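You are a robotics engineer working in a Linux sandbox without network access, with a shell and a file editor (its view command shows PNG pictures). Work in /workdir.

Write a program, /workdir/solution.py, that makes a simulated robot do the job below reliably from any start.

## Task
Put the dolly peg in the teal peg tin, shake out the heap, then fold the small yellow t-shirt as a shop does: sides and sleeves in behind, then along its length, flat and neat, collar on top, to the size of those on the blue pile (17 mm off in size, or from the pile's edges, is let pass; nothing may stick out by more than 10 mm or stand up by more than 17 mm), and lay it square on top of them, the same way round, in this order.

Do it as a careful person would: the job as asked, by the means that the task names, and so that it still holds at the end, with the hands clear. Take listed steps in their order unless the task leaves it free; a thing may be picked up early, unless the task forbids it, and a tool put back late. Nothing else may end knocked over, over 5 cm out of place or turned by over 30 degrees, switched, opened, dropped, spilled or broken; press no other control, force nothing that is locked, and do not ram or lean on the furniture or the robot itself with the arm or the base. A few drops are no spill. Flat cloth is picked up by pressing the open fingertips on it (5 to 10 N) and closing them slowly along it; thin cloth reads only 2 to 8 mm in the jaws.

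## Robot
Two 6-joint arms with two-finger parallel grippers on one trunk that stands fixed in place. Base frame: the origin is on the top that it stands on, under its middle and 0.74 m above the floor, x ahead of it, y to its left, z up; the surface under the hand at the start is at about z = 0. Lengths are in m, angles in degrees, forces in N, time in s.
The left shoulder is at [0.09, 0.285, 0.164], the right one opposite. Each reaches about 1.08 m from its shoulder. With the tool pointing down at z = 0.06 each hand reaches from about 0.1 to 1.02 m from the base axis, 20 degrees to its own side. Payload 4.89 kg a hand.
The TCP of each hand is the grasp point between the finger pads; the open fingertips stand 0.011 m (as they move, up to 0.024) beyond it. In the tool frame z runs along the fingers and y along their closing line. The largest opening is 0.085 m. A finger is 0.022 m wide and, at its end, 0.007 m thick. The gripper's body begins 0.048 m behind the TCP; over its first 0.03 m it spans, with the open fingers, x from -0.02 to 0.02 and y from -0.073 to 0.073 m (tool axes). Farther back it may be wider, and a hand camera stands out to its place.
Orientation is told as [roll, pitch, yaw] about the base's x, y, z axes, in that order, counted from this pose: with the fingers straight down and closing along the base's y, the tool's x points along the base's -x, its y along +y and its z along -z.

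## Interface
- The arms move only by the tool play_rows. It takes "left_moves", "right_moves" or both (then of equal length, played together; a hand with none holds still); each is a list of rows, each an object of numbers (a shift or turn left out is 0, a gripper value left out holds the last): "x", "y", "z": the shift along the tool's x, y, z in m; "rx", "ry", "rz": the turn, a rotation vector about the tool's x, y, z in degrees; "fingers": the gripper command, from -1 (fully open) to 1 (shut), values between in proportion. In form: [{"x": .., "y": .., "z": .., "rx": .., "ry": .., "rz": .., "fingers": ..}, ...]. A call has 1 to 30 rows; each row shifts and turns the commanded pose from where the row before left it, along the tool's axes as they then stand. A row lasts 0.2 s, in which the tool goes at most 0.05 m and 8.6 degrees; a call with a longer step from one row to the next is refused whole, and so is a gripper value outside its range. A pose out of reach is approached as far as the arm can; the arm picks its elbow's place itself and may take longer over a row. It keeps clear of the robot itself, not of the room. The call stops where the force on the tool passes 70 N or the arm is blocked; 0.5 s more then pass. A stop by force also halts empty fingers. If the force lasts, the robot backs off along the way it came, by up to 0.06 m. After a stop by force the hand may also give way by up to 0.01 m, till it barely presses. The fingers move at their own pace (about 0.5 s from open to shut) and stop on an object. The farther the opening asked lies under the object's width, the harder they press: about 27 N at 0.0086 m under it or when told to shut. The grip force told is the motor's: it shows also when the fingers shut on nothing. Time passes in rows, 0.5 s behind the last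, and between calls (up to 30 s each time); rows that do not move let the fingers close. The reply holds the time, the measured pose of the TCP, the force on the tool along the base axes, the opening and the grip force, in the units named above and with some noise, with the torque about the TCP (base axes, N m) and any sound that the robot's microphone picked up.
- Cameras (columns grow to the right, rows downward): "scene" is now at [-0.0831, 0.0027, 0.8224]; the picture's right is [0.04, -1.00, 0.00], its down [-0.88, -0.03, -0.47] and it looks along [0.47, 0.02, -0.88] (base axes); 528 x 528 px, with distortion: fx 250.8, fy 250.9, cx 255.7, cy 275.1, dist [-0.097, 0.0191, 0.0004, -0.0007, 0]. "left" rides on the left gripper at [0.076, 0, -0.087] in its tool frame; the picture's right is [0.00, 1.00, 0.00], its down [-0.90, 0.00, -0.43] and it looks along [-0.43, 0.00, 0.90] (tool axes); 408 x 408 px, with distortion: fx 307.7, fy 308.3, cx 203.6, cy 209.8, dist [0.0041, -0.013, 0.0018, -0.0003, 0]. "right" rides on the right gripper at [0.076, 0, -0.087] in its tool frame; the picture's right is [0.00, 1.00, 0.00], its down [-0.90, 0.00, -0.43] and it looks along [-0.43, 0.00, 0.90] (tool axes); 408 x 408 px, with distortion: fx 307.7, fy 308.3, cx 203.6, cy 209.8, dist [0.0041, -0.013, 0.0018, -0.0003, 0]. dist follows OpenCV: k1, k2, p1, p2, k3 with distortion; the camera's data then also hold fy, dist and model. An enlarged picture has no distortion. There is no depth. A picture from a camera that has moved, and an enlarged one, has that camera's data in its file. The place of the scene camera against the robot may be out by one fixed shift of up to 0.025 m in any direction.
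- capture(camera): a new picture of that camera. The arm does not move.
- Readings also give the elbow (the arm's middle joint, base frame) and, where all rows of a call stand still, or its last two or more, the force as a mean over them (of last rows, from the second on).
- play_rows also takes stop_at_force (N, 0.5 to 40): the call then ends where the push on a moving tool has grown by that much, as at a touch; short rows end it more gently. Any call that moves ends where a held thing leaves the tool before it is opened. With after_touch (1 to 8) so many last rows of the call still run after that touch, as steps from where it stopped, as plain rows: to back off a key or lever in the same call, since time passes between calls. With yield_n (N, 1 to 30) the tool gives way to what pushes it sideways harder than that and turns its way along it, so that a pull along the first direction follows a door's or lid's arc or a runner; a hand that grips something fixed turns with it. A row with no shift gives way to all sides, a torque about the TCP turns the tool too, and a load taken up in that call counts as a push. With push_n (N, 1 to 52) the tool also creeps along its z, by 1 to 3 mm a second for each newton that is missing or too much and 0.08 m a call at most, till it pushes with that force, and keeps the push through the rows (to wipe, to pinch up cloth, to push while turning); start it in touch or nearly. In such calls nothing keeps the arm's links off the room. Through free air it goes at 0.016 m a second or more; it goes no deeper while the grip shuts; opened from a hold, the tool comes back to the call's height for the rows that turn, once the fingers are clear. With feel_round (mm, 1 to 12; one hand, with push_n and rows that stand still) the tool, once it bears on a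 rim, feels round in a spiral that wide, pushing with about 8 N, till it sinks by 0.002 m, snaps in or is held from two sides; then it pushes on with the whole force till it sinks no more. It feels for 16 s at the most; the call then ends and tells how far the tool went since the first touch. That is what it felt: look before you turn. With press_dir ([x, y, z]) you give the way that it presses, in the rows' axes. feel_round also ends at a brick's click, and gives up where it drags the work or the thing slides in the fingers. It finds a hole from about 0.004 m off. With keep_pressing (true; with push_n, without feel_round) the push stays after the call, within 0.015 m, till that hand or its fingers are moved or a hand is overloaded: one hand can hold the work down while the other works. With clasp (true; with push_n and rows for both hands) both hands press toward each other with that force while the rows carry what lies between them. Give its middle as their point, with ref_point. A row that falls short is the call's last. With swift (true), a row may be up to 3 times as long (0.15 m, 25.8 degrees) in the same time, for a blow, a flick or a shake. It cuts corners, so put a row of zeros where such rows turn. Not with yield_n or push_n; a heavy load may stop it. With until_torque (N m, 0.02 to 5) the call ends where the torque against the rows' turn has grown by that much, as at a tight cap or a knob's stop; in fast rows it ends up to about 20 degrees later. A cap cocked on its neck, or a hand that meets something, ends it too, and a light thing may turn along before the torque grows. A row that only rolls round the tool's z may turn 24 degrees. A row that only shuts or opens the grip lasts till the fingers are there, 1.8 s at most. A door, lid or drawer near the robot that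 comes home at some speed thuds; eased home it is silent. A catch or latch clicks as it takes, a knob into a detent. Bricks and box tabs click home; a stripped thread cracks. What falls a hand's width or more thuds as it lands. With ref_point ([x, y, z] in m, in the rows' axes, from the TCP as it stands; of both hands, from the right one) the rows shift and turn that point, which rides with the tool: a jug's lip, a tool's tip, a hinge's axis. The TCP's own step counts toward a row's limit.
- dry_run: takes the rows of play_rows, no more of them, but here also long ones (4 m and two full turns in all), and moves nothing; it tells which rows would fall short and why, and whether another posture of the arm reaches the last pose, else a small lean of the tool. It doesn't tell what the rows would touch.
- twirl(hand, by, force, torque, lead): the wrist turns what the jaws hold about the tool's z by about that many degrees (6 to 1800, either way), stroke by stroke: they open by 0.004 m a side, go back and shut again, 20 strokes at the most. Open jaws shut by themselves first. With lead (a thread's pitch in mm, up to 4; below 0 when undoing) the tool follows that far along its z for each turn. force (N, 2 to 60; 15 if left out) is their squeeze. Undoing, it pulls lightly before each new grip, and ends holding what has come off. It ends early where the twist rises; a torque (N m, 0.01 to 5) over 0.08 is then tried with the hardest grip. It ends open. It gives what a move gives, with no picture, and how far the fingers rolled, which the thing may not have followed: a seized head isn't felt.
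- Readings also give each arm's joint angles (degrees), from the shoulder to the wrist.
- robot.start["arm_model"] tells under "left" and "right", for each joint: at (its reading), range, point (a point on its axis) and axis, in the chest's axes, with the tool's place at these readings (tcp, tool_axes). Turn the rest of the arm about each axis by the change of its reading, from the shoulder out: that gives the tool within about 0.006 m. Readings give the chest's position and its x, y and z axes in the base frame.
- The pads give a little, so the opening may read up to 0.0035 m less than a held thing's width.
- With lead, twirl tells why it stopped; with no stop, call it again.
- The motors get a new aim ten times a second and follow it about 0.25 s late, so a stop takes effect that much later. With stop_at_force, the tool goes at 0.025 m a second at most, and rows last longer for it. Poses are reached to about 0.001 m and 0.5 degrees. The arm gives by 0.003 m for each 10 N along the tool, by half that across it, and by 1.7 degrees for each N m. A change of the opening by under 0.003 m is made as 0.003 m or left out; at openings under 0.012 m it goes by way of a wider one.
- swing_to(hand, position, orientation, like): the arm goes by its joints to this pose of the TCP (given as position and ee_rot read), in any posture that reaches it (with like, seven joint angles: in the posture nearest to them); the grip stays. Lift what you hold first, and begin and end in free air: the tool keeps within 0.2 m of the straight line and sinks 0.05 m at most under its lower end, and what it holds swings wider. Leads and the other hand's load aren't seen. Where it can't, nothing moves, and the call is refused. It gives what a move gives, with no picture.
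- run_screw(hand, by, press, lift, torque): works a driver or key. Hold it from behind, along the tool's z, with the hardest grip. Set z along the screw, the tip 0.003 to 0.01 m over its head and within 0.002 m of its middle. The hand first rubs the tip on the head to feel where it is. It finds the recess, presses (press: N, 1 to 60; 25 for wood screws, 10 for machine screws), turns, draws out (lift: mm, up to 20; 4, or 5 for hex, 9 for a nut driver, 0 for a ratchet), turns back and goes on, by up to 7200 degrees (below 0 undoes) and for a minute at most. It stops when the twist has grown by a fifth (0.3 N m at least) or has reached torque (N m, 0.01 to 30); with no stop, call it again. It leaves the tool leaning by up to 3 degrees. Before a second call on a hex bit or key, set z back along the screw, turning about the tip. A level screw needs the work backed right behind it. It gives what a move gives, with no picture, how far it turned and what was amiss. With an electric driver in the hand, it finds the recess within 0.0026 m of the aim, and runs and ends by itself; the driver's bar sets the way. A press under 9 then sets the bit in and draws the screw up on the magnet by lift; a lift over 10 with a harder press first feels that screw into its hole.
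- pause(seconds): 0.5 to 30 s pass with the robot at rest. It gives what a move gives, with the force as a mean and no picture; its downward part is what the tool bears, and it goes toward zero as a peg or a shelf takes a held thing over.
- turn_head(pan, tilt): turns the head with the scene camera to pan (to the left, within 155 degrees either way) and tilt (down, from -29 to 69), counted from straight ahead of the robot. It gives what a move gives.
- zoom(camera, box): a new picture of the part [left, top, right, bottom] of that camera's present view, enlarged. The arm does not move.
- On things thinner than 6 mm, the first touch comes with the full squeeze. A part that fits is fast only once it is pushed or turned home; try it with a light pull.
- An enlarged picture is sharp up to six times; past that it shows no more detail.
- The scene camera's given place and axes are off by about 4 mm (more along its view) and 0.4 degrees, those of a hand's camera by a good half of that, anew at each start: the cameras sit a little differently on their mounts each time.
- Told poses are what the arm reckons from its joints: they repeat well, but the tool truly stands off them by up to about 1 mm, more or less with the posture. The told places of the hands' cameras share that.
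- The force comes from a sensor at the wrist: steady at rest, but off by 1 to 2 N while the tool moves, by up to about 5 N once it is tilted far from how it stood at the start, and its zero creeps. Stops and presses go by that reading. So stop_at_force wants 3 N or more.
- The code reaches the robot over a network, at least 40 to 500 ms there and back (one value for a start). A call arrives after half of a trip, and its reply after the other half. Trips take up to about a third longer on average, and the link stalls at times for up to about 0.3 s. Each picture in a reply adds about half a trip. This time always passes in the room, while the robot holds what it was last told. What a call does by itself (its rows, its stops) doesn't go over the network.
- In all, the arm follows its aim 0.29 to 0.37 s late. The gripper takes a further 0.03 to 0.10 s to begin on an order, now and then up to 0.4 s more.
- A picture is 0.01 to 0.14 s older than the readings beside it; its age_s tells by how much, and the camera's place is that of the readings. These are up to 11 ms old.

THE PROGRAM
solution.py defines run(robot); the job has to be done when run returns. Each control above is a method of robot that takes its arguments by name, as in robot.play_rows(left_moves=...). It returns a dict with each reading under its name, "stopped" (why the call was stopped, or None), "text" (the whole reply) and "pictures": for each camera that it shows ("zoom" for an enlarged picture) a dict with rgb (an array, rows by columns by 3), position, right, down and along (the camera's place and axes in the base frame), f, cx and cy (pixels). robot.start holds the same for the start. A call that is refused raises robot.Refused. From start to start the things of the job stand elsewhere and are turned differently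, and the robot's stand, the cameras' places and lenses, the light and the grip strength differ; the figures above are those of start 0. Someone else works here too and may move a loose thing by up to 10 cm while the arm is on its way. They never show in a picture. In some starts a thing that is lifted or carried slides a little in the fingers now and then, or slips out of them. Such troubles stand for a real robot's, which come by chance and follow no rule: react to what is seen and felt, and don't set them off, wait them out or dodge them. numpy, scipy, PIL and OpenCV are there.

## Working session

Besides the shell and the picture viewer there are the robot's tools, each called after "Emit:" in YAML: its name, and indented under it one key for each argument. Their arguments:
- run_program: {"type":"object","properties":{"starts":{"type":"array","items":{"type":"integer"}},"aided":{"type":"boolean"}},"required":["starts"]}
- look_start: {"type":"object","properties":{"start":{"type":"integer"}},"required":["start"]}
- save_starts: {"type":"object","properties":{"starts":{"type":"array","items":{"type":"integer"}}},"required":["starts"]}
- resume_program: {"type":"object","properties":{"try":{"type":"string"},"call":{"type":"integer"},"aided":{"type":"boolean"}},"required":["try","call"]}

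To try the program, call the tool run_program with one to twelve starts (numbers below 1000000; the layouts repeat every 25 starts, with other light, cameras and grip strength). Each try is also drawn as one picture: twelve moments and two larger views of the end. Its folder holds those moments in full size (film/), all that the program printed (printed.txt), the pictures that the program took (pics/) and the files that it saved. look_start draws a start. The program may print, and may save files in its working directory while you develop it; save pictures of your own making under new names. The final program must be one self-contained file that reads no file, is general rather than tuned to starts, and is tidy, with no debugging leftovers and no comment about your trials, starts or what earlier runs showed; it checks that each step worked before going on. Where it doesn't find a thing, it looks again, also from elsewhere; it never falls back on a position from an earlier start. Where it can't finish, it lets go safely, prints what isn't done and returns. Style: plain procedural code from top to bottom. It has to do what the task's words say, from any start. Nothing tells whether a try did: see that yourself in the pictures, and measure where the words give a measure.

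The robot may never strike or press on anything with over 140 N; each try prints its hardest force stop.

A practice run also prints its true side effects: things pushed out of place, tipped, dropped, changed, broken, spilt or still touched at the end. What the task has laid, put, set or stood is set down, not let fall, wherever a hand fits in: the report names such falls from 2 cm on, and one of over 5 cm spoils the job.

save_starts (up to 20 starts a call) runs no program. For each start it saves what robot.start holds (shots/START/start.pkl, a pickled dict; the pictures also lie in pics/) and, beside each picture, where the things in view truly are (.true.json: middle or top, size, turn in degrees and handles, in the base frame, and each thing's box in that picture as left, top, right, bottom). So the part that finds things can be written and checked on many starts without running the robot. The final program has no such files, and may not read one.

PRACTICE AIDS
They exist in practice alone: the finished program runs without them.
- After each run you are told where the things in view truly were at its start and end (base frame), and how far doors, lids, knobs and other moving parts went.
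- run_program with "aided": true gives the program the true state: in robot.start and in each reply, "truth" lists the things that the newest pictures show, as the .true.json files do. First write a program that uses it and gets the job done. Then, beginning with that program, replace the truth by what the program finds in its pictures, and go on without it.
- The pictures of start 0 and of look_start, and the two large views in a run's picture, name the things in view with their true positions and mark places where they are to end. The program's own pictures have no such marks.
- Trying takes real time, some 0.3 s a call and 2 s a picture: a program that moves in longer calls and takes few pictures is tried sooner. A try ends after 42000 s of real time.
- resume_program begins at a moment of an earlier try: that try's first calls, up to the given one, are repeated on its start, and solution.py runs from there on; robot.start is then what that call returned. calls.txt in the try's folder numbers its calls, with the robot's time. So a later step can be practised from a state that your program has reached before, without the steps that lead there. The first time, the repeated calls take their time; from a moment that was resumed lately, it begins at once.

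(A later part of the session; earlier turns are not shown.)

```bash
cd /workdir && cat p2_sight.py
```

```text
# ---------------------------------------------------------------- seeing

CELL = 0.0015
MAP_ORIGIN = np.array([-0.12, -0.75])
MAP_SHAPE = (680, 950)


def project(pic, points):
    d = np.asarray(points, np.float32) - np.asarray(pic['position'], np.float32)
    depth = np.maximum(d @ np.asarray(pic['along'], np.float32), 1e-3)
    x, y = d @ np.asarray(pic['right'], np.float32) / depth, d @ np.asarray(pic['down'], np.float32) / depth
    if pic.get('dist') is not None:
        k1, k2, p1, p2, k3 = map(float, pic['dist'])
        r2 = np.minimum(x * x + y * y, 2.5)
        s = 1 + r2 * (k1 + r2 * (k2 + r2 * k3))
        x, y = x * s + 2 * p1 * x * y + p2 * (r2 + 2 * x * x), y * s + p1 * (r2 + 2 * y * y) + 2 * p2 * x * y
    return np.stack([pic['cx'] + pic['f'] * x, pic['cy'] + pic.get('fy', pic['f']) * y], -1).astype(np.float32)


def to_cell(xy):
    return (np.asarray(xy, float) - MAP_ORIGIN) / CELL


def to_xy(cell):
    return MAP_ORIGIN + CELL * np.asarray(cell, float)


def value_at(image, xy):
    cells = np.clip(np.round(to_cell(xy)).astype(int), 0, np.array(MAP_SHAPE) - 1)
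    return image[cells[..., 0], cells[..., 1]]


def top_view(pic, z=0.003):
    """The picture redrawn as a map of the plane at that height."""
    xy = to_xy(np.stack(np.mgrid[0:MAP_SHAPE[0]:5, 0:MAP_SHAPE[1]:5] + 2.0, -1))
    uv = project(pic, np.concatenate([xy, np.full_like(xy[..., :1], z)], -1))
    uv = cv2.resize(uv, MAP_SHAPE[::-1], interpolation=cv2.INTER_LINEAR)
    return cv2.remap(np.ascontiguousarray(pic['rgb']), uv[..., 0], uv[..., 1], cv2.INTER_LINEAR)


def table_white(view):
    px = view[::4, ::4].reshape(-1, 3).astype(np.float32)
    px = px[px.min(1) > 0.72 * px.max(1)]
    px = px[px.sum(1) > 0.6 * np.percentile(px.sum(1), 95)]
    return np.median(px, 0)


def ratios(view, white=None):
    """Blue to green, green to red and brightness, all 1 on the bare table."""
    white = table_white(view) if white is None else white
    c = (cv2.GaussianBlur(view.astype(np.float32), (0, 0), 0.7) + 3) / (white + 3)
    return c[..., 2] / c[..., 1], c[..., 1] / c[..., 0], c[..., 1]


def largest(mask):
    labels, count = ndimage.label(mask)
    return labels == 1 + np.argmax(np.bincount(labels.ravel())[1:]) if count else mask


def grown(mask, cells):
    return cv2.dilate(mask.astype(np.uint8), cv2.getStructuringElement(cv2.MORPH_ELLIPSE, (2 * cells + 1,) * 2)) > 0


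def area(mask):
    return mask.sum() * CELL ** 2


def shirt_mask(view, white=None):
    bg, gr, light = ratios(view, white)
    core = (bg < 0.58) & (gr > 0.66) & (gr < 1.05) & (light > 0.3)
    core[int(to_cell((0.8, 0))[0]):] = False
    core = largest(ndimage.binary_opening(core, iterations=2))
    return ndimage.binary_fill_holes(ndimage.binary_propagation(core, mask=core | (bg < 0.68) & grown(core, 3)))


def pile_mask(view, white):
    bg, gr, _ = ratios(view, white)
    return ndimage.binary_fill_holes(largest(ndimage.binary_opening((bg > 1.17) & (gr > 1.2), iterations=2)))


def outline(mask):
    if area(mask) < 0.002:
        raise Trouble('what was looked for is not in the picture')
    contours, _ = cv2.findContours(mask.astype(np.uint8), cv2.RETR_EXTERNAL, cv2.CHAIN_APPROX_NONE)
    return to_xy(max(contours, key=cv2.contourArea)[:, 0, ::-1])


def rim(points, step=0.003):
    """Evenly spaced points of a closed line, with their outward normals."""
    closed = np.vstack([points, points[:1]])
    run = np.r_[0, np.cumsum(np.linalg.norm(np.diff(closed, axis=0), axis=1))]
    p = np.stack([np.interp(np.arange(0, run[-1], step), run, closed[:, k]) for k in (0, 1)], 1)
    if np.sum(p[:, 0] * np.roll(p[:, 1], -1) - p[:, 1] * np.roll(p[:, 0], -1)) < 0:
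        p = p[::-1]
    t = np.roll(p, -2, 0) - np.roll(p, 2, 0)
    t /= np.maximum(np.linalg.norm(t, axis=1, keepdims=True), 1e-9)
    return p, np.stack([t[:, 1], -t[:, 0]], 1)


def joined(half, other):
    """Closed line of one half and the mirror image of another."""
    return np.vstack([half, np.array(other)[::-1] * [-1, 1]])


def settle_pose(shape, edge, pose):
    """Draws the shape's outline onto the seen one; gives the pose and how well each of its points lies."""
    (q, m), (p, n) = shape, edge
    tree = spatial.cKDTree(np.c_[p, 0.02 * n])
    pose = np.array(pose, float)
    for reach in (0.015, 0.01, 0.007, 0.005, 0.005):
        x, normal = on_table(pose, q), m @ frame_of(pose)
        gap, j = tree.query(np.c_[x, 0.02 * normal])
        weight = np.exp(-0.25 * (gap / (reach + 0.003)) ** 2) * (gap < 3 * reach + 0.005)
        arm = x - x.mean(0)
        a = np.c_[normal, arm[:, 0] * normal[:, 1] - arm[:, 1] * normal[:, 0]] * weight[:, None]
        b = np.sum((p[j] - x) * normal, 1) * weight
        dx, dy, turn = np.linalg.solve(a.T @ a + np.diag([0.1, 0.1, 0.002]), a.T @ b)
        arm = pose[:2] - x.mean(0)
        pose += [dx - turn * arm[1], dy + turn * arm[0], np.degrees(turn)]
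    gap, _ = tree.query(np.c_[on_table(pose, q), 0.02 * m @ frame_of(pose)])
    return pose, np.exp(-0.5 * (gap / 0.009) ** 2)


def find_pose(shape, edge, worth):
    """Best lie of the shape on the seen outline, which may show only a part of it."""
    (q, m), (p, n) = shape, edge
    found = []
    for angle in range(0, 360, 6):
        frame = frame_of((0, 0, angle))
        i, j = np.nonzero((m[::2] @ frame) @ n[::2].T > 0.93)
        cells = np.round((p[::2][j] - (q[::2] @ frame)[i] - p.mean(0)) / 0.008).astype(int) + 100
        votes = np.bincount(np.clip(cells, 0, 199) @ [200, 1], worth[::2][i], 40000).reshape(200, 200)
        votes = cv2.GaussianBlur(votes.astype(np.float32), (0, 0), 1.0)
        best = np.unravel_index(np.argmax(votes), votes.shape)
        found.append((votes[best], np.r_[p.mean(0) + (np.array(best) - 100) * 0.008, angle]))
    fits = [settle_pose(shape, edge, pose) for _, pose in sorted(found, key=lambda f: -f[0])[:12]]
    return max(fits, key=lambda fit: fit[1] @ worth)


def inward_from(mask, tip, reach=0.035):
    points = to_xy(np.argwhere(mask))
    return unit(points[np.linalg.norm(points - tip, axis=1) < reach].mean(0) - tip)


def corners_of(mask):
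    return cv2.approxPolyDP(cv2.convexHull(outline(mask).astype(np.float32)), 0.012, True)[:, 0].astype(float)


def farthest(points, places):
    """The one of the points that lies farthest from those places and leaves room for the fingers."""
    gaps = np.min([np.linalg.norm(points - place, axis=1) for place in places], 0)
    return points[np.argmax(gaps - (value_at(NOW['room'], points) < [0.045, 0.025]).any(1))]


def viewpoint(xy, height, slant=0.0, reverse=False):
    """Stance whose camera, at that height, sees the place clear of the fingers, slanting away from the robot."""
    s = stance((0, 0), 0, 180 * reverse, OPEN, (slant + (15.0 if reverse else -15.0), 0))
    s[:3] = [xy[0] - height * np.tan(np.radians(slant)), xy[1], height] - tool_axes(s) @ [0.076, 0, -0.087 - TIP]
    return s


def trued(pic, camera):
    """The picture with its camera's axes put right."""
    names = ('right', 'down', 'along')
    axes = NOW['mount'].get(camera, np.eye(3)) @ np.array([pic[name] for name in names])
    return dict(pic, **dict(zip(names, axes)))


def picture(robot, camera):
    pic = trued(heard(robot.capture(camera=camera))['pictures'][camera], camera)
    tr()
    return pic


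def close_up(robot, camera, pic, point, size):
    """Enlarged picture of a square of that size round the point."""
    middle = project(pic, point)
    half = min(0.5 * size * pic['f'] / np.linalg.norm(np.asarray(point) - pic['position']), len(pic['rgb']) / 2)
    middle = np.clip(middle, half, len(pic['rgb']) - half)
    box = [int(v) for v in np.r_[middle - half, middle + half]]
    return trued(heard(robot.zoom(camera=camera, box=box))['pictures']['zoom'], camera)
```

```bash
cd /workdir && cat p4_cloth.py
```

```text
# ---------------------------------------------------------------- handling cloth

LENGTH = 0.428          # of the shirt, from the tips of the collar to the hem
HALF_BODY = 0.153
HALF_SHIRT = [(0.012, 0.012), (0.033, 0.008), (0.052, 0.0), (0.064, 0.013), (0.133, 0.045), (0.19, 0.08),
              (0.243, 0.12), (0.19, 0.195), (HALF_BODY, 0.183), (HALF_BODY, LENGTH)]
FOLDED_WIDTH, FOLDED_LENGTH = 0.189, 0.229
HALF_STRIP = HALF_SHIRT[:4] + [(FOLDED_WIDTH / 2, 0.027), (FOLDED_WIDTH / 2, LENGTH)]
HALF_PACKET = HALF_STRIP[:5] + [(FOLDED_WIDTH / 2, FOLDED_LENGTH)]
SHIRT, STRIP, PACKET = (rim(joined(half, half)) for half in (HALF_SHIRT, HALF_STRIP, HALF_PACKET))
FOLDED_ONCE = {1: rim(joined(HALF_STRIP, HALF_SHIRT)), -1: rim(joined(HALF_SHIRT, HALF_STRIP))}
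SPREAD = rim(np.array([(-0.03, -0.04), (0.27, 0.09), (0.27, 0.34), (-0.03, 0.47)]))
FINGER_ROOM = np.array([(-0.15, 0.026), (-0.15, 0.066), (-0.145, 0.125), (-0.15, 0.39), (-0.15, 0.435), (0.29, 0.105), (0.29, 0.135),
                        (0.19, 0.41), (0.095, -0.03), (-0.095, -0.03), (0.09, 0.46), (-0.09, 0.46)])
PILE_TOP = 0.042
AIRY = np.array([0.47, 0.0])        # over the free middle of the table
OVERVIEW = (0.445, 0.0), 0.63, 18


def holds(hand):
    return opening(hand) > 0.0012


def check_hold(*hands):
    if not all(holds(hand) for hand in hands):
        raise Trouble('the cloth is not in the fingers')


def slide_of(s, still):
    """How far the hand goes along its closing line as it shuts, so that the finger toward that direction stands still."""
    return 0.5 * s[6] * np.round(tool_axes(s)[:2, 1] @ still)


def poised(s, still, thickness):
    """The open hand just over the cloth, before a pinch that is to end at the stance."""
    line, start = tool_axes(s)[:, 1], s.copy()
    start[:3] += [0, 0, max(thickness, (s[6] + 0.007) * abs(line[2])) + 0.005] - slide_of(s, still) * line
    return start


def pinch(robot, grips, others=None, thickness=0.003, least=0.0012, curl=0):
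    """Presses the open fingertips on the cloth and closes them along it, till each hand has at least so much of it.

    A grip is a stance and a direction: the finger on that side stays on the stance's place and the other one
    comes to it, so that the cloth on that side is not pulled along. With no direction both fingers move."""
    travel(robot, {**(others or {}), **{hand: poised(*grip, thickness) for hand, grip in grips.items()}})
    for attempt in range(3):
        rows = {}
        for hand, (s, still) in grips.items():
            miss = tool_axes(s).T @ (poised(s, still, thickness) - standing(hand))[:3] + [0, 0, 0.005]
            slide = {'y': float(slide_of(s, still) / 4)}
            rows[hand] = [dict(zip('xyz', miss.tolist())), {'z': 0.0}, {'z': 0.0}, {'z': 0.0}, slide]
            closing = row_between(s, varied(s, lean=s[4:6] + curl / 3 * still)) + [0, slide['y'], 0, 0, 0, 0]
            rows[hand] += [dict(as_row(closing), fingers=fingers(s[6] * part)) for part in (0.75, 0.5, 0.25)] + [{'fingers': 1.0}]
        stopped = play(robot, rows, push_n=7)['stopped']
        for hand, (s, _) in grips.items():
            NOW['aim'][hand] = varied(s, width=0)
        move(robot, {hand: [varied(s, z=s[2] + 0.012, width=0)] for hand, (s, _) in grips.items()})
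        say('GRIP', attempt, least, [(hand, round(s[6], 3), opening(hand)) for hand, (s, _) in grips.items()])
        grips = {hand: (varied(s, s[:2] + 0.004 * still, width=s[6] + 0.008), still)
                 for hand, (s, still) in grips.items() if stopped or opening(hand) < least}
        if not grips:
            return
        starts = {hand: poised(*grip, thickness) for hand, grip in grips.items()}
        move(robot, {hand: [varied(standing(hand), z=s[2] - 0.004, width=0.02), varied(s, z=s[2] - 0.004), s] for hand, s in starts.items()})
    raise Trouble('the fingers do not get hold of the cloth')


def spot_within(mask, corner):
    return corner + 0.018 * inward_from(mask, corner)


def survey(robot, others=None):
    """Picture of the work place from above, with the shirt's mask; the room round it is noted."""
    travel(robot, {'left': viewpoint(*OVERVIEW), **(others or {})})
    pic = picture(robot, 'left')
    mask = shirt_mask(top_view(pic))
    NOW['room'] = free_room(pic, mask)
    return pic, mask


def shake(robot, stances):
    bobs = (-0.08, -0.08, 0.01, 0.01, -0.08, -0.08, 0, 0)
    move(robot, {hand: [varied(s, z=s[2] + bob) for bob in bobs] for hand, s in stances.items()}, step=0.14, swift=True)


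def find_shirt(robot):
    """The place where the shirt is widest, with its mask."""
    for hand, xy in (('left', (0.2, 0.17)), ('left', (0.42, 0)), ('right', (0.25, -0.25)), ('right', (0.45, -0.4)), ('left', (0.4, 0.35))):
        travel(robot, {hand: viewpoint(xy, 0.52, 8)})
        mask = shirt_mask(top_view(picture(robot, hand), 0.03))
        if area(mask) > 0.008:
            depth = ndimage.distance_transform_edt(mask)
            cells = np.argwhere(depth > 0.6 * depth.max())
            return to_xy(cells[np.argmin(np.linalg.norm(cells - cells.mean(0), axis=1))])
    raise Trouble('the shirt is nowhere to be seen')


def hoist(robot):
    """Takes the top of the heap, shakes it out and trails it over the free part of the table."""
    spot = find_shirt(robot)
    say('HEAP', spot.round(3))
    hand, rise, fall = ('left', (0.5, 0.14), (0.52, -0.3)) if spot[1] > -0.05 else ('right', (0.53, -0.3), (0.52, 0.14))
    travel(robot, {hand: stance(spot, 0.1 if hand == 'right' else 0.08, 0, 0.04)}, 0.14)
    for z in (0.07, 0.052, 0.034, 0):
        move(robot, {hand: [stance(spot, z, 0, 0.04)]}, stop_at_force=3)
        if NOW['reply']['stopped'] or not z:
            pinch(robot, {hand: (varied(standing(hand), width=0.04), np.zeros(2))})
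        else:
            move(robot, {hand: [stance(spot, z, 0, 0)]})
        if holds(hand):
            break
    high, end = stance(rise, 0.47, 0, 0), stance(fall, 0.012, 0, 0)
    move(robot, {hand: [stance(spot + 0.04 * unit(AIRY - spot), 0.26 if hand == 'left' else 0.4, 0, 0), high]})
    shake(robot, {hand: high})
    check_hold(hand)
    move(robot, {hand: [end, varied(end, width=0.05)]})


def bar(middle, z, line, lean=(0.0, 0.0), splay=0.0):
    """The taut line between the hands: its middle, height, direction to the left hand, and how the hands lean."""
    return np.array([middle[0], middle[1], z, line, lean[0], lean[1], splay], float)


def end_of(b, hand, span):
    pitch, roll = SIDE[hand] * b[6] - b[4:6] @ heading(b[3]), b[4:6] @ heading(b[3] + 90)
    return leaning(b[:2] + SIDE[hand] * span / 2 * heading(b[3]), b[2] + 0.011 * np.sin(np.radians(abs(pitch))), b[3], pitch, roll, 0)


def ways_along(route, span, turns=None):
    return turned({hand: [end_of(b, hand, span) for b in route] for hand in HANDS}, turns or dict.fromkeys(HANDS, 0))


def turned(ways, turns):
    return {hand: [varied(s, yaw=s[3] + turns[hand]) for s in way] for hand, way in ways.items()}


def easy_turns(ways):
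    """Turns of the hands against the line that point their cameras apart, if the wrists allow it."""
    turns = {'left': 180, 'right': 0}
    for hand, way in turned(ways, turns).items():
        rolls = np.unwrap([wrist_roll(hand, s) for s in way], period=360)
        turns[hand] += 180 * (np.abs(rolls).max() > 160)
    return turns


def clearance(s):
    """How far the fingertips and the knuckles are from the other things on the table."""
    spots = [(x, y * (s[6] / 2 + out), -back) for x in (-0.011, 0.011) for y in (-1, 1) for out, back in ((0.007, 0), (0.028, 0.04))]
    spots = s[:3] + spots @ tool_axes(s).T
    return np.where(spots[:, 2] > 0.05, 1, value_at(NOW['room'], spots[:, :2])[:, 0]).min()


def all_in_reach(robot, ways, width=0.04, still=(0, 0), least=0.0):
    """Whether the hands can pinch at the start of their ways and follow them, clear of the other things."""
    ways = {hand: over(hand, poised(varied(way[0], width=width), still, 0)) + way for hand, way in ways.items()}
    say('   clear', [round(min(clearance(s) for s in way[2:]), 3) for way in ways.values()])
    return all(clearance(s) > least for way in ways.values() for s in way[2:]) and in_reach(robot, ways)


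def line_between(spots):
    gap = spots['left'] - spots['right']
    return (spots['left'] + spots['right']) / 2, (bearing(gap) + 90) % 360 - 90, np.linalg.norm(gap)


def left_first(a, b):
    """Whether the first of two spots is the one for the left hand."""
    outward = sum(unit((a + b) / 2 - [0.06, 0.42 * side]) for side in (1, -1))
    return wrapped(bearing(a - b) - bearing(outward)) > 0


def shared_out(pair, to_left):
    return dict(zip(HANDS, pair if to_left else pair[::-1]))


def places(points, angles, ample, handled, beside=()):
    """For each direction of the collar the pose in which the cloth's points have most room, the best first.

    The handled points are kept within the reach of both arms; the points beside it are where fingers will go."""
    middles = np.stack(np.mgrid[0.36:0.62:0.005, -0.2:0.18:0.005], -1).reshape(-1, 2)
    found = []
    for rank, angle in enumerate(angles):
        necks, frame = middles + LENGTH / 2 * heading(angle), frame_of((0, 0, angle))
        clear = value_at(NOW['room'], necks[:, None] + points @ frame).min((1, 2))
        for point in beside:
            clear = np.minimum(clear, value_at(NOW['room'], necks + point @ frame)[:, 0])
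        reach = np.linalg.norm(np.abs(necks[:, None] + handled @ frame) - [0.06, -0.42], axis=2).max(1)
        scores = np.minimum(clear, ample) - 0.05 * np.linalg.norm(middles - AIRY, axis=1) - 0.002 * rank - 0.3 * np.maximum(reach - 0.785, 0)
        if clear[np.argmax(scores)] > -0.01:
            found.append((scores.max(), np.r_[necks[np.argmax(scores)], angle]))
    say('places', [(round(s, 3), p.round(2).tolist()) for s, p in found])
    return [pose for _, pose in sorted(found, key=lambda f: -f[0])]


def stroked(way, onward, length=0.036):
    """The way, and then: the fingers open, stroke the cloth that they held out flat, and rise."""
    last = varied(way[-1], width=0.03)
    away = varied(last, last[:2] + length * onward, last[2] + 0.001, lean=last[4:6] - onward * (onward @ last[4:6]))
    return way + [last, last, away, varied(away, z=away[2] + 0.04)]


def put_down(robot, ways, step):
    """Follows stroked ways, and makes sure that the cloth was held until the fingers opened."""
    move(robot, {hand: way[:-4] for hand, way in ways.items()}, step=step)
    check_hold(*HANDS)
    move(robot, {hand: way[-4:] for hand, way in ways.items()}, step=0.025)


def plan_trail(robot, spots, layings, depth, longest, leans):
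    """The first of the layings that the arms can do, with the routes of the line between the hands up and down.

    A laying is the shirt's pose to be, the line's middle at the end and the way that it goes."""
    middle, line, _ = line_between(spots)
    for target, end, onward in layings:
        rise = [bar(middle, z, line) for z in (0.0, 0.06)] + [bar((middle + AIRY) / 2, 0.65 * depth, line)]
        rise += [bar(AIRY, depth + 0.01, angle) for angle in np.linspace(line, target[2], 2 + int(abs(line - target[2]) // 35))[1:]]
        for lean in leans:
            path = ((depth + 0.02, depth, 25), (depth - 0.08, depth - 0.11, 25), (0.015, 0.028, lean), (0, 0.028, lean), (0, 0.012, lean))
            fall = [bar(end - back * onward, z, target[2], -by * onward) for back, z, by in path]
            turns = easy_turns(ways_along(rise + fall, longest))
            ways = ways_along(rise[:1] + rise[2:] + fall[:2] + fall[-1:], longest + 0.01, turns)
            if all_in_reach(robot, {hand: stroked(way, onward, 0.055) for hand, way in ways.items()}):
                return target, onward, rise, fall, turns
    raise Trouble('the hands cannot reach all the way with the shirt')


def trail_out(robot, spots, layings, depth, longest=None, leans=(25, 8), holding=None):
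    """Pinches the shirt at two spots, lifts it by the line between them and trails it out on the table.

    It hangs so deep; where a longest span is given it is drawn taut first. A hand may be holding its spot already."""
    span = line_between(spots)[2]
    target, onward, rise, fall, turns = plan_trail(robot, spots, layings, depth, longest or span, leans)
    width, least = (0.04, 0.0012) if longest else (0.046, 0.0027)
    grips = {hand: (varied(way[0], width=width), np.zeros(2)) for hand, way in ways_along(rise, span, turns).items() if hand not in (holding or {})}
    pinch(robot, grips, holding, least=least)
    move(robot, ways_along(rise[1:], span, turns))
    check_hold(*HANDS)
    if longest:
        move(robot, ways_along(rise[-1:], longest + 0.04, turns), step=0.005, stop_at_force=3)
        span = np.linalg.norm((standing('left') - standing('right'))[:2]) - 0.01
    else:
        span += 0.004
    snap(robot, 'hang')
    put_down(robot, {hand: stroked(way, onward, 0.045) for hand, way in ways_along(fall, span, turns).items()}, 0.045)
    return target


def spread(robot, mask, corner, hang_first):
    """Lays the shirt out between a corner and the end farthest from it; tells whether it was hung out by that corner first."""
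    far = farthest(corners_of(mask), [corner])
    pair, holding = (spot_within(mask, far), spot_within(mask, corner)), None
    if np.linalg.norm(far - corner) > 0.43 and not hang_first:
        spots = shared_out(pair, left_first(*pair))
    else:
        grip = stance(pair[1], 0, easy_yaw('right', pair[1], bearing(pair[1] - corner)), 0.04)
        pinch(robot, {'right': (grip, np.zeros(2))})
        high, held = stance((0.47, 0.09), 0.53, 90, 0, (12, 15)), stance((0.55, -0.53), 0.05, 90, 0)
        move(robot, {'right': [varied(grip, (grip[:2] + high[:2]) / 2, 0.22, width=0), high, held]})
        check_hold('right')
        holding = {'right': held}
        pic, mask = survey(robot, holding)
        spots = {'left': spot_within(mask, farthest(outline(mask), [held[:2]])), 'right': held[:2]}
        keep('trail', top_view(pic), [spots['left']])
    targets = places(SPREAD[0][::6], (148, 142, 154, 135), 0.02, np.array([(0.15, LENGTH / 2)]))
    trail_out(robot, spots, [(t, on_table(t, (0, LENGTH / 2)), -frame_of(t)[0]) for t in targets], 0.29, 0.49, (5,), holding)
    return holding is not None


def hem_corner(pose, mask, side):
    edge = outline(mask)
    return edge[np.argmax(on_shirt(pose, edge) @ [side, 1])]


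def lay_open(robot, pose, mask, side, flip):
    """Lifts the shirt by the shoulder and the hem's corner of one side and trails it out, turned over if asked."""
    edge = outline(mask)
    top = edge[np.argmin(np.linalg.norm(edge - on_table(pose, (side * 0.133, 0.045)), axis=1))]
    spots = {'left': top + 0.018 * frame_of(pose)[1], 'right': spot_within(mask, hem_corner(pose, mask, side))}
    held = -side if flip else side
    points = SHIRT[0][held * SHIRT[0][:, 0] < 0.18][::6]
    targets = places(points, (110, 100, 120, 90, 130, 80), 0.04, np.array([(0, LENGTH / 2)]))
    trail_out(robot, spots, [(t, on_table(t, (held * 0.128, 0.235)), held * frame_of(t)[0]) for t in targets], 0.385, 0.38)


def fold_first_side(robot, pose, mask, side):
    """Lifts the open shirt, front up, along one fold, so that this side drops behind, and trails it out front down."""
    half = FOLDED_WIDTH / 2 - 0.0025
    corner = on_shirt(pose, hem_corner(pose, mask, side))
    spots = {'left': on_table(pose, (side * half, 0.046)), 'right': on_table(pose, corner - [side * (HALF_BODY - half + 0.007), 0.015])}
    targets = places(FOLDED_ONCE[-side][0][::6], (125, 135, 115, 145, 105, 155), 0.025, STRIP[0][::6], FINGER_ROOM * [side, 1])
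    return trail_out(robot, spots, [(t, on_table(t, (-side * (half - 0.02), 0.229)), -side * frame_of(t)[0]) for t in targets], 0.335)


def fold_over(robot, edges, goals, inward, width, gap, thickness, landing, least, curl=0):
    """Takes two places on the cloth's edge from outside and carries them over to their goals.

    The outer fingers begin a gap beyond the edge; the thickness is the cloth's there, the landing its height at the goals."""
    to_left = left_first(*edges)
    line = bearing(inward) + 90 * np.sign(wrapped(bearing(edges[0] - edges[1]) - bearing(inward))) * (1 if to_left else -1)
    tilt = np.degrees(thickness / width)
    splays = (0, 10, 18) if np.linalg.norm(edges[0] - edges[1]) > 0.2 else (6, 12, 18, 26)
    for splay, heel in sorted(((splay, heel) for splay in splays for heel in (0, 8, -8, 16, -16)), key=lambda c: c[0] + abs(c[1])):
        ways = {}
        for hand, (edge, goal) in shared_out(list(zip(edges, goals)), to_left).items():
            start, end = edge + (width - gap) * inward, goal - (width - gap) * inward
            radius = np.linalg.norm(end - start) / 2
            arc = ((0, 0, tilt), (0.05, 0.25 * radius + 0.008, tilt), (0.5, 0.85 * radius + landing / 2, 0),
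                   (0.9, 0.25 * radius + landing + 0.006, -25), (1, landing + 0.008, -25))
            route = [bar(start + part * (end - start), z, line, lean * inward + heel * heading(line), splay) for part, z, lean in arc]
            ways[hand] = stroked([end_of(b, hand, 0) for b in route], inward)
        ways = turned(ways, easy_turns(ways))
        if all_in_reach(robot, ways, width + 0.02, inward, -0.015):
            break
    else:
        raise Trouble('the hands cannot reach all the way through the fold')
    say('splay', splay, 'heel', heel)
    pinch(robot, {hand: (varied(way[0], width=width), inward) for hand, way in ways.items()}, thickness=thickness, least=least, curl=curl)
    snap(robot, 'pinched')
    put_down(robot, {hand: way[1:] for hand, way in ways.items()}, 0.03)


def edges_of(pose, mask, levels, axis=1):
    """Least and greatest u of the cloth at each level of v; with axis 0 the other way round."""
    uv = on_shirt(pose, outline(mask))
    found = [uv[np.abs(uv[:, axis] - level) < 0.004, 1 - axis] for level in levels]
    return np.array([(f.min(), f.max()) if len(f) else (np.nan, np.nan) for f in found])


def fold_second_side(robot, pose, mask, side):
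    """Folds the open side over by its sleeve and its hem's corner, to the pile's width from the first fold."""
    levels = np.arange(0.05, 0.41, 0.02)
    first = np.polyfit(levels, edges_of(pose, mask, levels)[:, int(side < 0)], 1)
    uv = on_shirt(pose, outline(mask))
    corner = on_shirt(pose, hem_corner(pose, mask, side))
    hem = corner[1] - 0.016
    spots = np.array([uv[np.argmax(side * uv[:, 0])], (edges_of(pose, mask, [hem])[0, int(side > 0)], hem)])
    creases = np.polyval(first, spots[:, 1]) + side * (FOLDED_WIDTH - np.array([0.009, 0.02]))
    goals = np.c_[2 * creases - spots[:, 0] + side * 0.004, spots[:, 1]]
    say('spots', spots.round(3).tolist(), 'goals', goals.round(3).tolist())
    fold_over(robot, on_table(pose, spots), on_table(pose, goals), -side * frame_of(pose)[0], 0.028, 0.004, 0.003, 0.006, 0.0012)


def fold_hem_up(robot, pose, mask):
    """Folds the strip along its length: the hem goes to just below the shoulders."""
    sides = edges_of(pose, mask, [LENGTH - 0.03])[0]
    across = sides + [0.02, -0.02]
    middle = edges_of(pose, mask, [0.05, 0.07, 0.09]).mean()
    spots = np.c_[across, edges_of(pose, mask, across, 0)[:, 1]]
    goals = np.c_[across - across.mean() + middle, [0.043, 0.043]]
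    say('spots', spots.round(3).tolist(), 'goals', goals.round(3).tolist())
    fold_over(robot, on_table(pose, spots), on_table(pose, goals), -frame_of(pose)[1], 0.044, 0.005, 0.005, 0.01, 0.0027, 12)


def shoulder_gap(s, xy):
    """How far the place lies before the axis of the right arm's shoulder when its hand is at the stance."""
    return (xy - [0.06, -0.42]) @ heading(arm_heading('right', s))


def lay_on_pile(robot, pose, mask, pile):
    """Lifts the folded shirt by its shoulders and its hem together and trails it onto the pile, which turns its front up.

    The fold is dragged a little all the way down, so that neither layer is left slack.
    Both hands heel by one angle, which turns the right arm's shoulder away from the cloth."""
    across = edges_of(pose, mask, [0.05, 0.07]).mean(0) + [0.02, -0.02]
    top, length = edges_of(pose, mask, across, 0)[:, 0].mean(), edges_of(pose, mask, across * 0.7, 0)[:, 1].mean()
    width, thickness = np.clip(0.066 + 1.7 * (length - top - 0.225), 0.06, 0.08), 0.009
    level, down, tilt = top - 0.006 + width, frame_of(pose)[1], np.degrees(thickness / width)
    line, last_line, end = pose[2] % 360 - 90, pile[2] + 90, level - 0.011 + (0.234 - length) / 2
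    say('across', across.round(3), 'level %.3f length %.3f width %.3f' % (level, length, width))
    carry = [(on_table(pose, (across.mean(), v)), z, line, lean) for v, z, lean in ((level, 0, tilt), (level + 0.01, 0.04, tilt), (length - 0.02, 0.19, 0))]
    carry += [(AIRY - [0.05, 0.04], 0.26, (line + last_line) / 2, 0), (on_table(pile, (0, 0)), 0.26, last_line, -10)]
    path = [(0.17, 0.2, 32)] * 3 + [(0.18, 0.166, 35), (0.128, 0.152, 40), (0.08, 0.126, 44), (0.045, 0.095, 48), (0.016, 0.06, 48)]
    path += [(0, 0.024, 48)] * 3 + [(-width - 0.006, 0.03, 48), (-width - 0.016, 0.08, 48)]
    options = []
    for heel, splay, most in itertools.product((10, 18, 26, 34), (3, 10, 18), (0.18, 0.165, 0.15)):
        steps = carry + [(on_table(pile, (0, end + min(back, most))), PILE_TOP + z, last_line, -lean) for back, z, lean in path]
        route = [bar(xy, z, angle, lean * heading(angle - 90) - heel * heading(angle), splay) for xy, z, angle, lean in steps]
        ways = ways_along(route, np.ptp(across) + 0.004)
        gap = shoulder_gap(ways['right'][8], on_table(pile, (FOLDED_WIDTH / 2, end + most)))
        options.append((heel + splay + 1000 * (max(0.078 - gap, 0) - 1.5 * most) + VAR.get('heel', 0) * (heel != 26), ways, (heel, splay, most, gap)))
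    for _, ways, what in sorted(options, key=lambda option: option[0]):
        ways = turned({hand: way[:-4] + [varied(s, width=0.024) for s in way[-4:]] for hand, way in ways.items()}, easy_turns(ways))
        if all_in_reach(robot, {hand: [way[k] for k in (0, 2, 3, 4, 8, 11, 13, 17)] for hand, way in ways.items()}, width, down, -0.025):
            break
    else:
        raise Trouble('the hands cannot reach all the way to the pile')
    say('splay %d heel %d most %.3f gap %.3f' % (what[1], what[0], *what[2:]))
    pinch(robot, {hand: (varied(way[0], width=width), down) for hand, way in ways.items()}, thickness=thickness, least=0.0045)
    move(robot, {hand: way[1:5] for hand, way in ways.items()}, step=0.04)
    check_hold(*HANDS)
    snap(robot, 'carry'); tr()
    put_down(robot, {hand: way[5:] for hand, way in ways.items()}, 0.03)


def pat(robot, spots):
    """Presses the cloth on the pile down at those places; the hand leans away from the robot."""
    for yaw, pitch in ((45, 20), (30, 28), (60, 28), (45, 36), (15, 36)):
        downs = [leaning(spot, PILE_TOP + 0.009 + 0.0002 * pitch, yaw, pitch, 0, 0.026) for spot in spots]
        if in_reach(robot, {'right': over('right', downs[0], 0.1) + [varied(s, z=z) for s in downs for z in (0.1, s[2])]}):
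            say('pat', yaw, pitch)
            travel(robot, {'right': varied(downs[0], z=0.1)})
            for down in downs:
                up = varied(down, z=0.1)
                move(robot, {'right': [up, up] + [down] * 4 + [up]}, step=0.03)
            return
```

```bash
cd /workdir && cat p3_shirt.py p5_peg.py
```

```text
def true_camera(robot, pic, mask):
    """Sees the shirt from the same place with the camera upside down: half of the difference is the mount's error."""
    seen = to_xy(np.argwhere(mask)).mean(0)
    move(robot, {'left': [viewpoint(*OVERVIEW, True)]})
    middle = (seen + to_xy(np.argwhere(shirt_mask(top_view(picture(robot, 'left'))))).mean(0)) / 2
    axes = np.array([pic[name] for name in ('right', 'down', 'along')])
    rays = [axes @ unit(np.r_[xy, 0] - pic['position']) for xy in (middle, seen)]
    say('MOUNT', (middle - seen).round(4))
    if np.linalg.norm(middle - seen) < 0.012:
        NOW['mount']['left'] = Rotation.from_rotvec(np.cross(*rays)).as_matrix()


def free_room(pic, mask):
    """Map of the distances to the nearest other thing and to the end of the table in view; below zero beyond them."""
    view = top_view(pic)
    bg, gr, light = ratios(view)
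    bare = (np.abs(bg - 1) < 0.15) & (np.abs(gr - 1) < 0.1) & (light > 0.45)
    bare = largest(ndimage.binary_closing(bare | grown(mask, 6), iterations=2))
    across = bare.sum(1) * CELL
    beyond = ndimage.binary_opening(view.max(2) == 0, iterations=2)
    beyond[np.argmax(across) + np.argmax(across[np.argmax(across):] < 0.6 * across.max()):] = True
    labels, _ = ndimage.label(~bare & ~grown(beyond, 12))
    things = (labels > 0) & (np.bincount(labels.ravel())[labels] * CELL ** 2 > 0.002)
    scale = 1 + 0.02 / pic['position'][2]       # their tops stand nearer to the camera than they seem to
    things |= ndimage.affine_transform(things, [scale, scale], (1 - scale) * to_cell(pic['position'][:2]), order=0)
    return CELL * np.dstack([ndimage.distance_transform_edt(~m) - ndimage.distance_transform_edt(m) for m in (things, beyond)])


def fitted(shape, mask):
    """Pose of the shape on the mask, how well each of its points lies and how well all of it does."""
    u, v = np.abs(shape[0]).T
    worth = np.where(v < 0.21, np.where((u < 0.075) & (v < 0.1), 2.0, 1.0), 0.45)
    pose, good = find_pose(shape, rim(outline(mask)), worth)
    return pose, good, good @ worth / worth.sum()


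def parts(good, side):
    """How well the parts of the shirt's outline lie, with those of one side."""
    u, v = SHIRT[0].T * [[side], [1]]
    where = {'neck': (np.abs(u) < 0.07) & (v < 0.03), 'hem': (v > 0.425) & (u > 0), 'shoulder': (u > 0.07) & (u < 0.135) & (v < 0.06),
             'sleeve': u > 0.16, 'flank': (u > 0.15) & (v > 0.2) & (v < 0.42)}
    return {name: float(good[points].mean()) for name, points in where.items()}


def front_shows(pic, pose):
    """Whether the seam of a deep neckline runs below the back of the collar."""
    uv = np.stack(np.mgrid[-90:90, 0:110], -1) / 1000
    px = project(pic, np.dstack([on_table(pose, uv), np.full(uv.shape[:2], 0.004)]))
    shade = np.log(cv2.remap(np.ascontiguousarray(pic['rgb']), px[..., 0], px[..., 1], cv2.INTER_LINEAR)[..., :2].sum(2) + 10.0)
    uu, mixed, vv = (ndimage.gaussian_filter(shade - shade.mean(), 1.3, order) for order in ((2, 0), (1, 1), (0, 2)))
    grain = np.median(np.abs(uu[40:140, 35:]) + np.abs(vv[40:140, 35:]))
    shift, half, depth, skew = (a.reshape(-1, 1) for a in np.mgrid[-8:9:2, 45:66:3, 30:90:1.5, -12:13:4])
    t = np.linspace(-0.85, 0.85, 60)
    drop = (1 - t ** 2) ** 0.7
    u, v = 90 + shift + half * t + skew * drop, 14 + depth * drop
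    du, dv = np.gradient(u, axis=1), np.gradient(v, axis=1)
    i, j = np.round(u).astype(int), np.round(v).astype(int)
    dark = (uu[i, j] * dv ** 2 - 2 * mixed[i, j] * du * dv + vv[i, j] * du ** 2) / (du ** 2 + dv ** 2) / grain
    seam = np.clip(dark, -1, 5).reshape(-1, 3, 20).mean(2).min(1).max()
    say('SEAM %.2f' % seam)
    return seam > 1.2


def side_to_take(pose, good, score, mask):
    """The side whose shoulder and hem's corner both lie free, or 0; the collar has to lie toward the left hand."""
    found = [(0, 0)]
    for side in (1, -1):
        fit, corner = parts(good, side), on_shirt(pose, hem_corner(pose, mask, side)) * [side, 1]
        known = score > 0.42 or score > 0.36 and fit['neck'] > 0.4
        if known and -15 < wrapped(pose[2]) < 165 and 0.04 < corner[0] < 0.22 and 0.3 < corner[1] < 0.47:
            found.append((fit['shoulder'] + fit['sleeve'], side))
    return max(found)[1]


def look_at(robot, hand, xy, size, z, shift=0.0, reverse=False):
    """Enlarged picture of a square of that size from nearly straight above, and the table's colour in it."""
    height = min(size + 0.1, 0.62)
    slant = max(0, np.degrees(np.arctan((xy[0] - 0.25 - 0.3 * (0.95 - height)) / height)))
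    travel(robot, {hand: viewpoint(xy + [0, shift], height, slant, reverse)})
    pic = picture(robot, hand)
    return close_up(robot, hand, pic, np.r_[xy, z], size), table_white(top_view(pic))


def relief(pics, xy, base):
    """Heights of those places over the base: where two pictures taken side by side show the same there, else 0."""
    greys = [np.log(pic['rgb'][..., :2].sum(2, dtype=np.float32) + 10) for pic in pics]
    weaves = [ndimage.gaussian_filter(grey, 1) - ndimage.gaussian_filter(grey, (1, 5)) for grey in greys]
    weaves = [np.clip(weave, -0.015, 0.015) for weave in weaves]
    levels, match = np.arange(-0.004, 0.07, 0.001), []
    for z in levels:
        pixels = [project(pic, np.dstack([xy, np.full(xy.shape[:2], base + z)])) for pic in pics]
        a, b = (cv2.remap(weave, px[..., 0], px[..., 1], cv2.INTER_LINEAR) for weave, px in zip(weaves, pixels))
        ab, aa, bb = (cv2.GaussianBlur(product, (0, 0), 2) for product in (a * b, a * a, b * b))
        match.append(cv2.GaussianBlur(ab / np.sqrt(aa * bb + 1e-12), (0, 0), 2.5))
    return np.where(np.max(match, 0) > 0.6, levels[np.argmax(match, 0)], 0)


def misfit(shape, pose, mask):
    """The widest gap between the shirt's outline and the shape's."""
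    gaps = spatial.distance.cdist(on_shirt(pose, outline(mask)), shape[0])
    return max(gaps.min(0).max(), gaps.min(1).max())


def find_pile(robot):
    """Pose of the top shirt of the pile: the mean of two views with the camera either way up."""
    for xy in ((0.22, -0.21), (0.3, -0.35), (0.3, -0.05)):
        travel(robot, {'right': viewpoint(xy, 0.48)})
        mask = pile_mask(top_view(picture(robot, 'right'), 0.033), None)
        if area(mask) < 0.02:
            continue
        fits = []
        for reverse in (True, False):
            zoom, white = look_at(robot, 'right', outline(mask).mean(0), 0.32, 0.033, 0, reverse)
            fits.append(fitted(PACKET, pile_mask(top_view(zoom, 0.033), white)))
        change = np.r_[fits[1][0][:2] - fits[0][0][:2], wrapped(fits[1][0][2] - fits[0][0][2])]
        say('PILE', fits[0][0].round(4), change.round(4), fits[0][2], fits[1][2])
        if min(fit[2] for fit in fits) > 0.6 and (np.abs(change) < [0.015, 0.015, 5]).all():
            pose = fits[0][0] + change / 2
            return np.r_[pose[:2], wrapped(pose[2])]
    raise Trouble('the blue pile is nowhere to be seen')


# ---------------------------------------------------------------- the peg

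PEG_LENGTH, PEG_WIDTH = 0.099, 0.016
PEG_END = 0.036         # from its middle to where its end is gripped
TIN_SIZE, TIN_HEIGHT = np.array([0.075, 0.135]), 0.04
TIN = rim(TIN_SIZE / 2 * [(1, 1), (-1, 1), (-1, -1), (1, -1)])
NEAR_VIEWS = (((0.06, -0.13), 0.4, -10), ((0.08, -0.06), 0.42, -22), ((0.06, -0.2), 0.4, -10), ((0.2, -0.2), 0.55, 0))


def patches(mask, least):
    """The places of the cells of each patch of the mask that has at least that area."""
    labels, _ = ndimage.label(mask)
    return [to_xy(np.argwhere(labels == 1 + k)) for k in np.nonzero(np.bincount(labels.ravel())[1:] * CELL ** 2 > least)[0]]


def wood_patches(pic, z, brightness, least):
    bg, gr, light = ratios(top_view(pic, z))
    wood = ndimage.binary_opening((bg < 0.87) & (bg > 0.5) & (gr < 1.0) & (light > brightness))
    return patches(ndimage.binary_closing(wood, iterations=2), least)


def teal_places(pic):
    bg, gr, light = ratios(top_view(pic, 0.7 * TIN_HEIGHT))
    teal = ndimage.binary_opening((gr > 1.4) & (bg < 1.12) & (bg > 0.75) & (light > 0.05), iterations=2)
    return np.vstack(patches(teal, 0.0004) + [np.zeros((0, 2))])


def find_peg(pic):
    """Middle and direction of the peg; its size in the picture tells whether it lies on the table or on something."""
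    for brightness in (0.4, 0.55, 0.7):
        found = []
        for z, doubt in ((PEG_WIDTH / 2, 0), (PILE_TOP + PEG_WIDTH / 2, 0.006)):
            for points in wood_patches(pic, z, brightness, 0.0007):
                middle, size, angle = cv2.minAreaRect(points.astype(np.float32))
                miss = np.sort(size) + CELL - [PEG_WIDTH, PEG_LENGTH]
                if np.abs(miss).max() < 0.01 and len(points) * CELL ** 2 > 0.65 * size[0] * size[1]:
                    found.append((abs(miss[1]) + doubt, np.r_[middle, z], angle + 90 * (size[1] > size[0])))
        if found:
            return min(found, key=lambda f: f[0])[1:]
    return None


def find_tin(pic):
    """Pose of the tin: its middle and the direction of its length that points to the robot's left."""
    teal = teal_places(pic)
    if len(teal) * CELL ** 2 < 0.004:
        return None
    pose, good = find_pose(TIN, rim(cv2.convexHull(teal.astype(np.float32))[:, 0].astype(float)), np.ones(len(TIN[0])))
    say('   tin', pose.round(3), good.mean().round(2))
    return np.r_[pose[:2], pose[2] % 180] if good.mean() > 0.5 else None


def share_within(tin, points, margin):
    return (np.abs(on_shirt(tin, points)) < TIN_SIZE / 2 + margin).all(1).mean() if len(points) else 0


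def look_for_peg(robot):
    """The tin and the peg; no peg, if it lies in the tin."""
    for view in NEAR_VIEWS:
        travel(robot, {'right': viewpoint(*view)})
        pic = picture(robot, 'right')
        kept(pic, 'near')
        tin = find_tin(pic)
        if tin is None:
            continue
        if any(share_within(tin, points, 0) > 0.95 for points in wood_patches(pic, 0.012, 0.15, 0.0005)):
            return tin, None
        peg = find_peg(pic)
        if peg:
            return tin, peg
    raise Trouble('the peg or its tin is nowhere to be seen')


def carried(grip, rest):
    """The peg's way: out from the mast and the table's edge, and round."""
    out = varied(grip, [max(grip[0], rest[0]) + 0.04, (grip[1] + rest[1]) / 2], 0.11, width=0)
    return [varied(grip, z=0.1, width=0), out, varied(rest, z=0.1, width=0)]


def plan_for_peg(robot, peg, tin):
    """Stances that hold the peg level on the table and in the tin; the hand leans along it, clear of the robot.

    A peg that lies far back by the mast can be taken by its end only, and is just drawn out from there."""
    along = peg[1] + 180 * (heading(peg[1]) @ [1, -0.3] < 0)
    for pitch, offset in ((22, 0.012), (22, 0.02), (10, 0.02), (0, 0.022), (32, 0.026), (36, PEG_END), (48, PEG_END)):
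        grips = [leaning(peg[0][:2] + offset * heading(yaw), peg[0][2] - 0.003 + 0.0002 * abs(roll) + 0.003 * (pitch > 35), yaw, pitch, roll, 0.036)
                 for yaw in (along, along + 180) for roll in (0, 10, -10, 18)]
        rests = [leaning(tin[:2] + offset * heading(yaw), 0.009, yaw, pitch, roll, 0)
                 for yaw in (tin[2], tin[2] + 180) for roll in (0, 10, -10, 18)]
        for grip in grips:
            if in_reach(robot, {'right': [varied(grip, z=0.11), grip]}):
                if offset < PEG_END:
                    ways = [carried(grip, rest) + [rest] for rest in rests]
                else:
                    ways = [[varied(grip, grip[:2] + shift, z) for z in (0.07, grip[2])] for shift in ((0.04, -0.015), (0.01, -0.025)) if peg[0][0] < 0.04]
                for way in ways:
                    if in_reach(robot, {'right': way}):
                        say('PLAN', pitch, offset, grip.round(3).tolist(), way[-1].round(3).tolist())
                        return grip, way[-1], offset
    raise Trouble('the hand cannot reach the peg and the tin')


def holds_peg():
    return NOW['reply']['right_finger_force'] > 5 and 0.005 < opening('right') < PEG_WIDTH + 0.006


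def take_peg(robot, peg, tin):
    """Follows the peg till it lies still under the hand, and grips it."""
    for attempt in range(3):
        grip, rest, offset = plan_for_peg(robot, peg, tin)
        travel(robot, {'right': varied(grip, z=grip[2] + 0.1)})
        expected, peg = peg, find_peg(picture(robot, 'right'))
        say('hover', expected, peg)
        if not peg:
            break
        if np.linalg.norm(peg[0] - expected[0]) < 0.01 and abs(wrapped(2 * (peg[1] - expected[1]))) < 12:
            grip[:3] += peg[0] - expected[0]
            move(robot, {'right': [varied(grip, z=max(grip[2], TIN_HEIGHT) + 0.01)]})
            move(robot, {'right': [grip]}, stop_at_force=5)
            move(robot, {'right': [varied(standing('right'), width=0)]})
            if holds_peg():
                return grip, rest, offset
            break
    raise Trouble('the peg is not in the fingers')


def allow_for_slide(pic, rest, offset):
    """The stance shifted by as much as the end of the peg shows it to have slid in the fingers."""
    hand = standing('right')
    line = np.r_[hand[:2], bearing(-np.cross(tool_axes(hand)[:, 1], [0, 0, -1]))]
    uv = on_shirt(line, np.vstack(wood_patches(pic, hand[2] + 0.003, 0.15, 0.00004) + [np.zeros((0, 2))]))
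    reach = uv[np.abs(uv[:, 0]) < 0.009, 1]
    slide = reach.max() - PEG_LENGTH / 2 - offset if len(reach) else 0
    say('slide %.3f' % slide, line.round(3))
    return varied(rest, rest[:2] + np.clip(slide, -0.06, 0.025) * heading(line[2]))


def set_peg_down(robot, rest, anyway):
    """Lowers the peg till it is there or touches something, and lets it go if it is there."""
    move(robot, {'right': [varied(rest, z=0.07, width=0)]})
    move(robot, {'right': [varied(rest, width=0)]}, stop_at_force=3)
    free = varied(standing('right'), width=0.028)
    if anyway or free[2] < rest[2] + 0.01:
        move(robot, {'right': [free, free, varied(free, z=0.11)]}, step=0.025)


def carry_peg(robot, tin, grip, rest, offset):
    """Lays the held peg in the tin; where the tin has gone or the peg does not go in, it is laid back."""
    move(robot, {'right': carried(grip, rest)}, step=0.03)
    pic = picture(robot, 'right')
    kept(pic, 'overtin')
    if share_within(tin, teal_places(pic), 0.012) > 0.93:
        set_peg_down(robot, allow_for_slide(pic, rest, offset), False)
    if holds_peg():
        move(robot, {'right': [varied(standing('right'), z=0.1)] + carried(grip, rest)[1::-1]}, step=0.03)
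        set_peg_down(robot, allow_for_slide(picture(robot, 'right'), grip, offset), True)


def put_peg_away(robot):
    for attempt in range(7):
        tin, peg = look_for_peg(robot)
        if not peg:
            return
        try:
            grip, rest, offset = take_peg(robot, peg, tin)
            if offset < PEG_END:
                carry_peg(robot, tin, grip, rest, offset)
            else:
                set_peg_down(robot, rest, True)
        except Trouble as trouble:
            say('TROUBLE', trouble)
            print('Putting the peg away: %s.' % trouble)
            if holds_peg():
                set_peg_down(robot, varied(standing('right'), z=0.006), True)
    raise Trouble('the peg is not in the tin')
```

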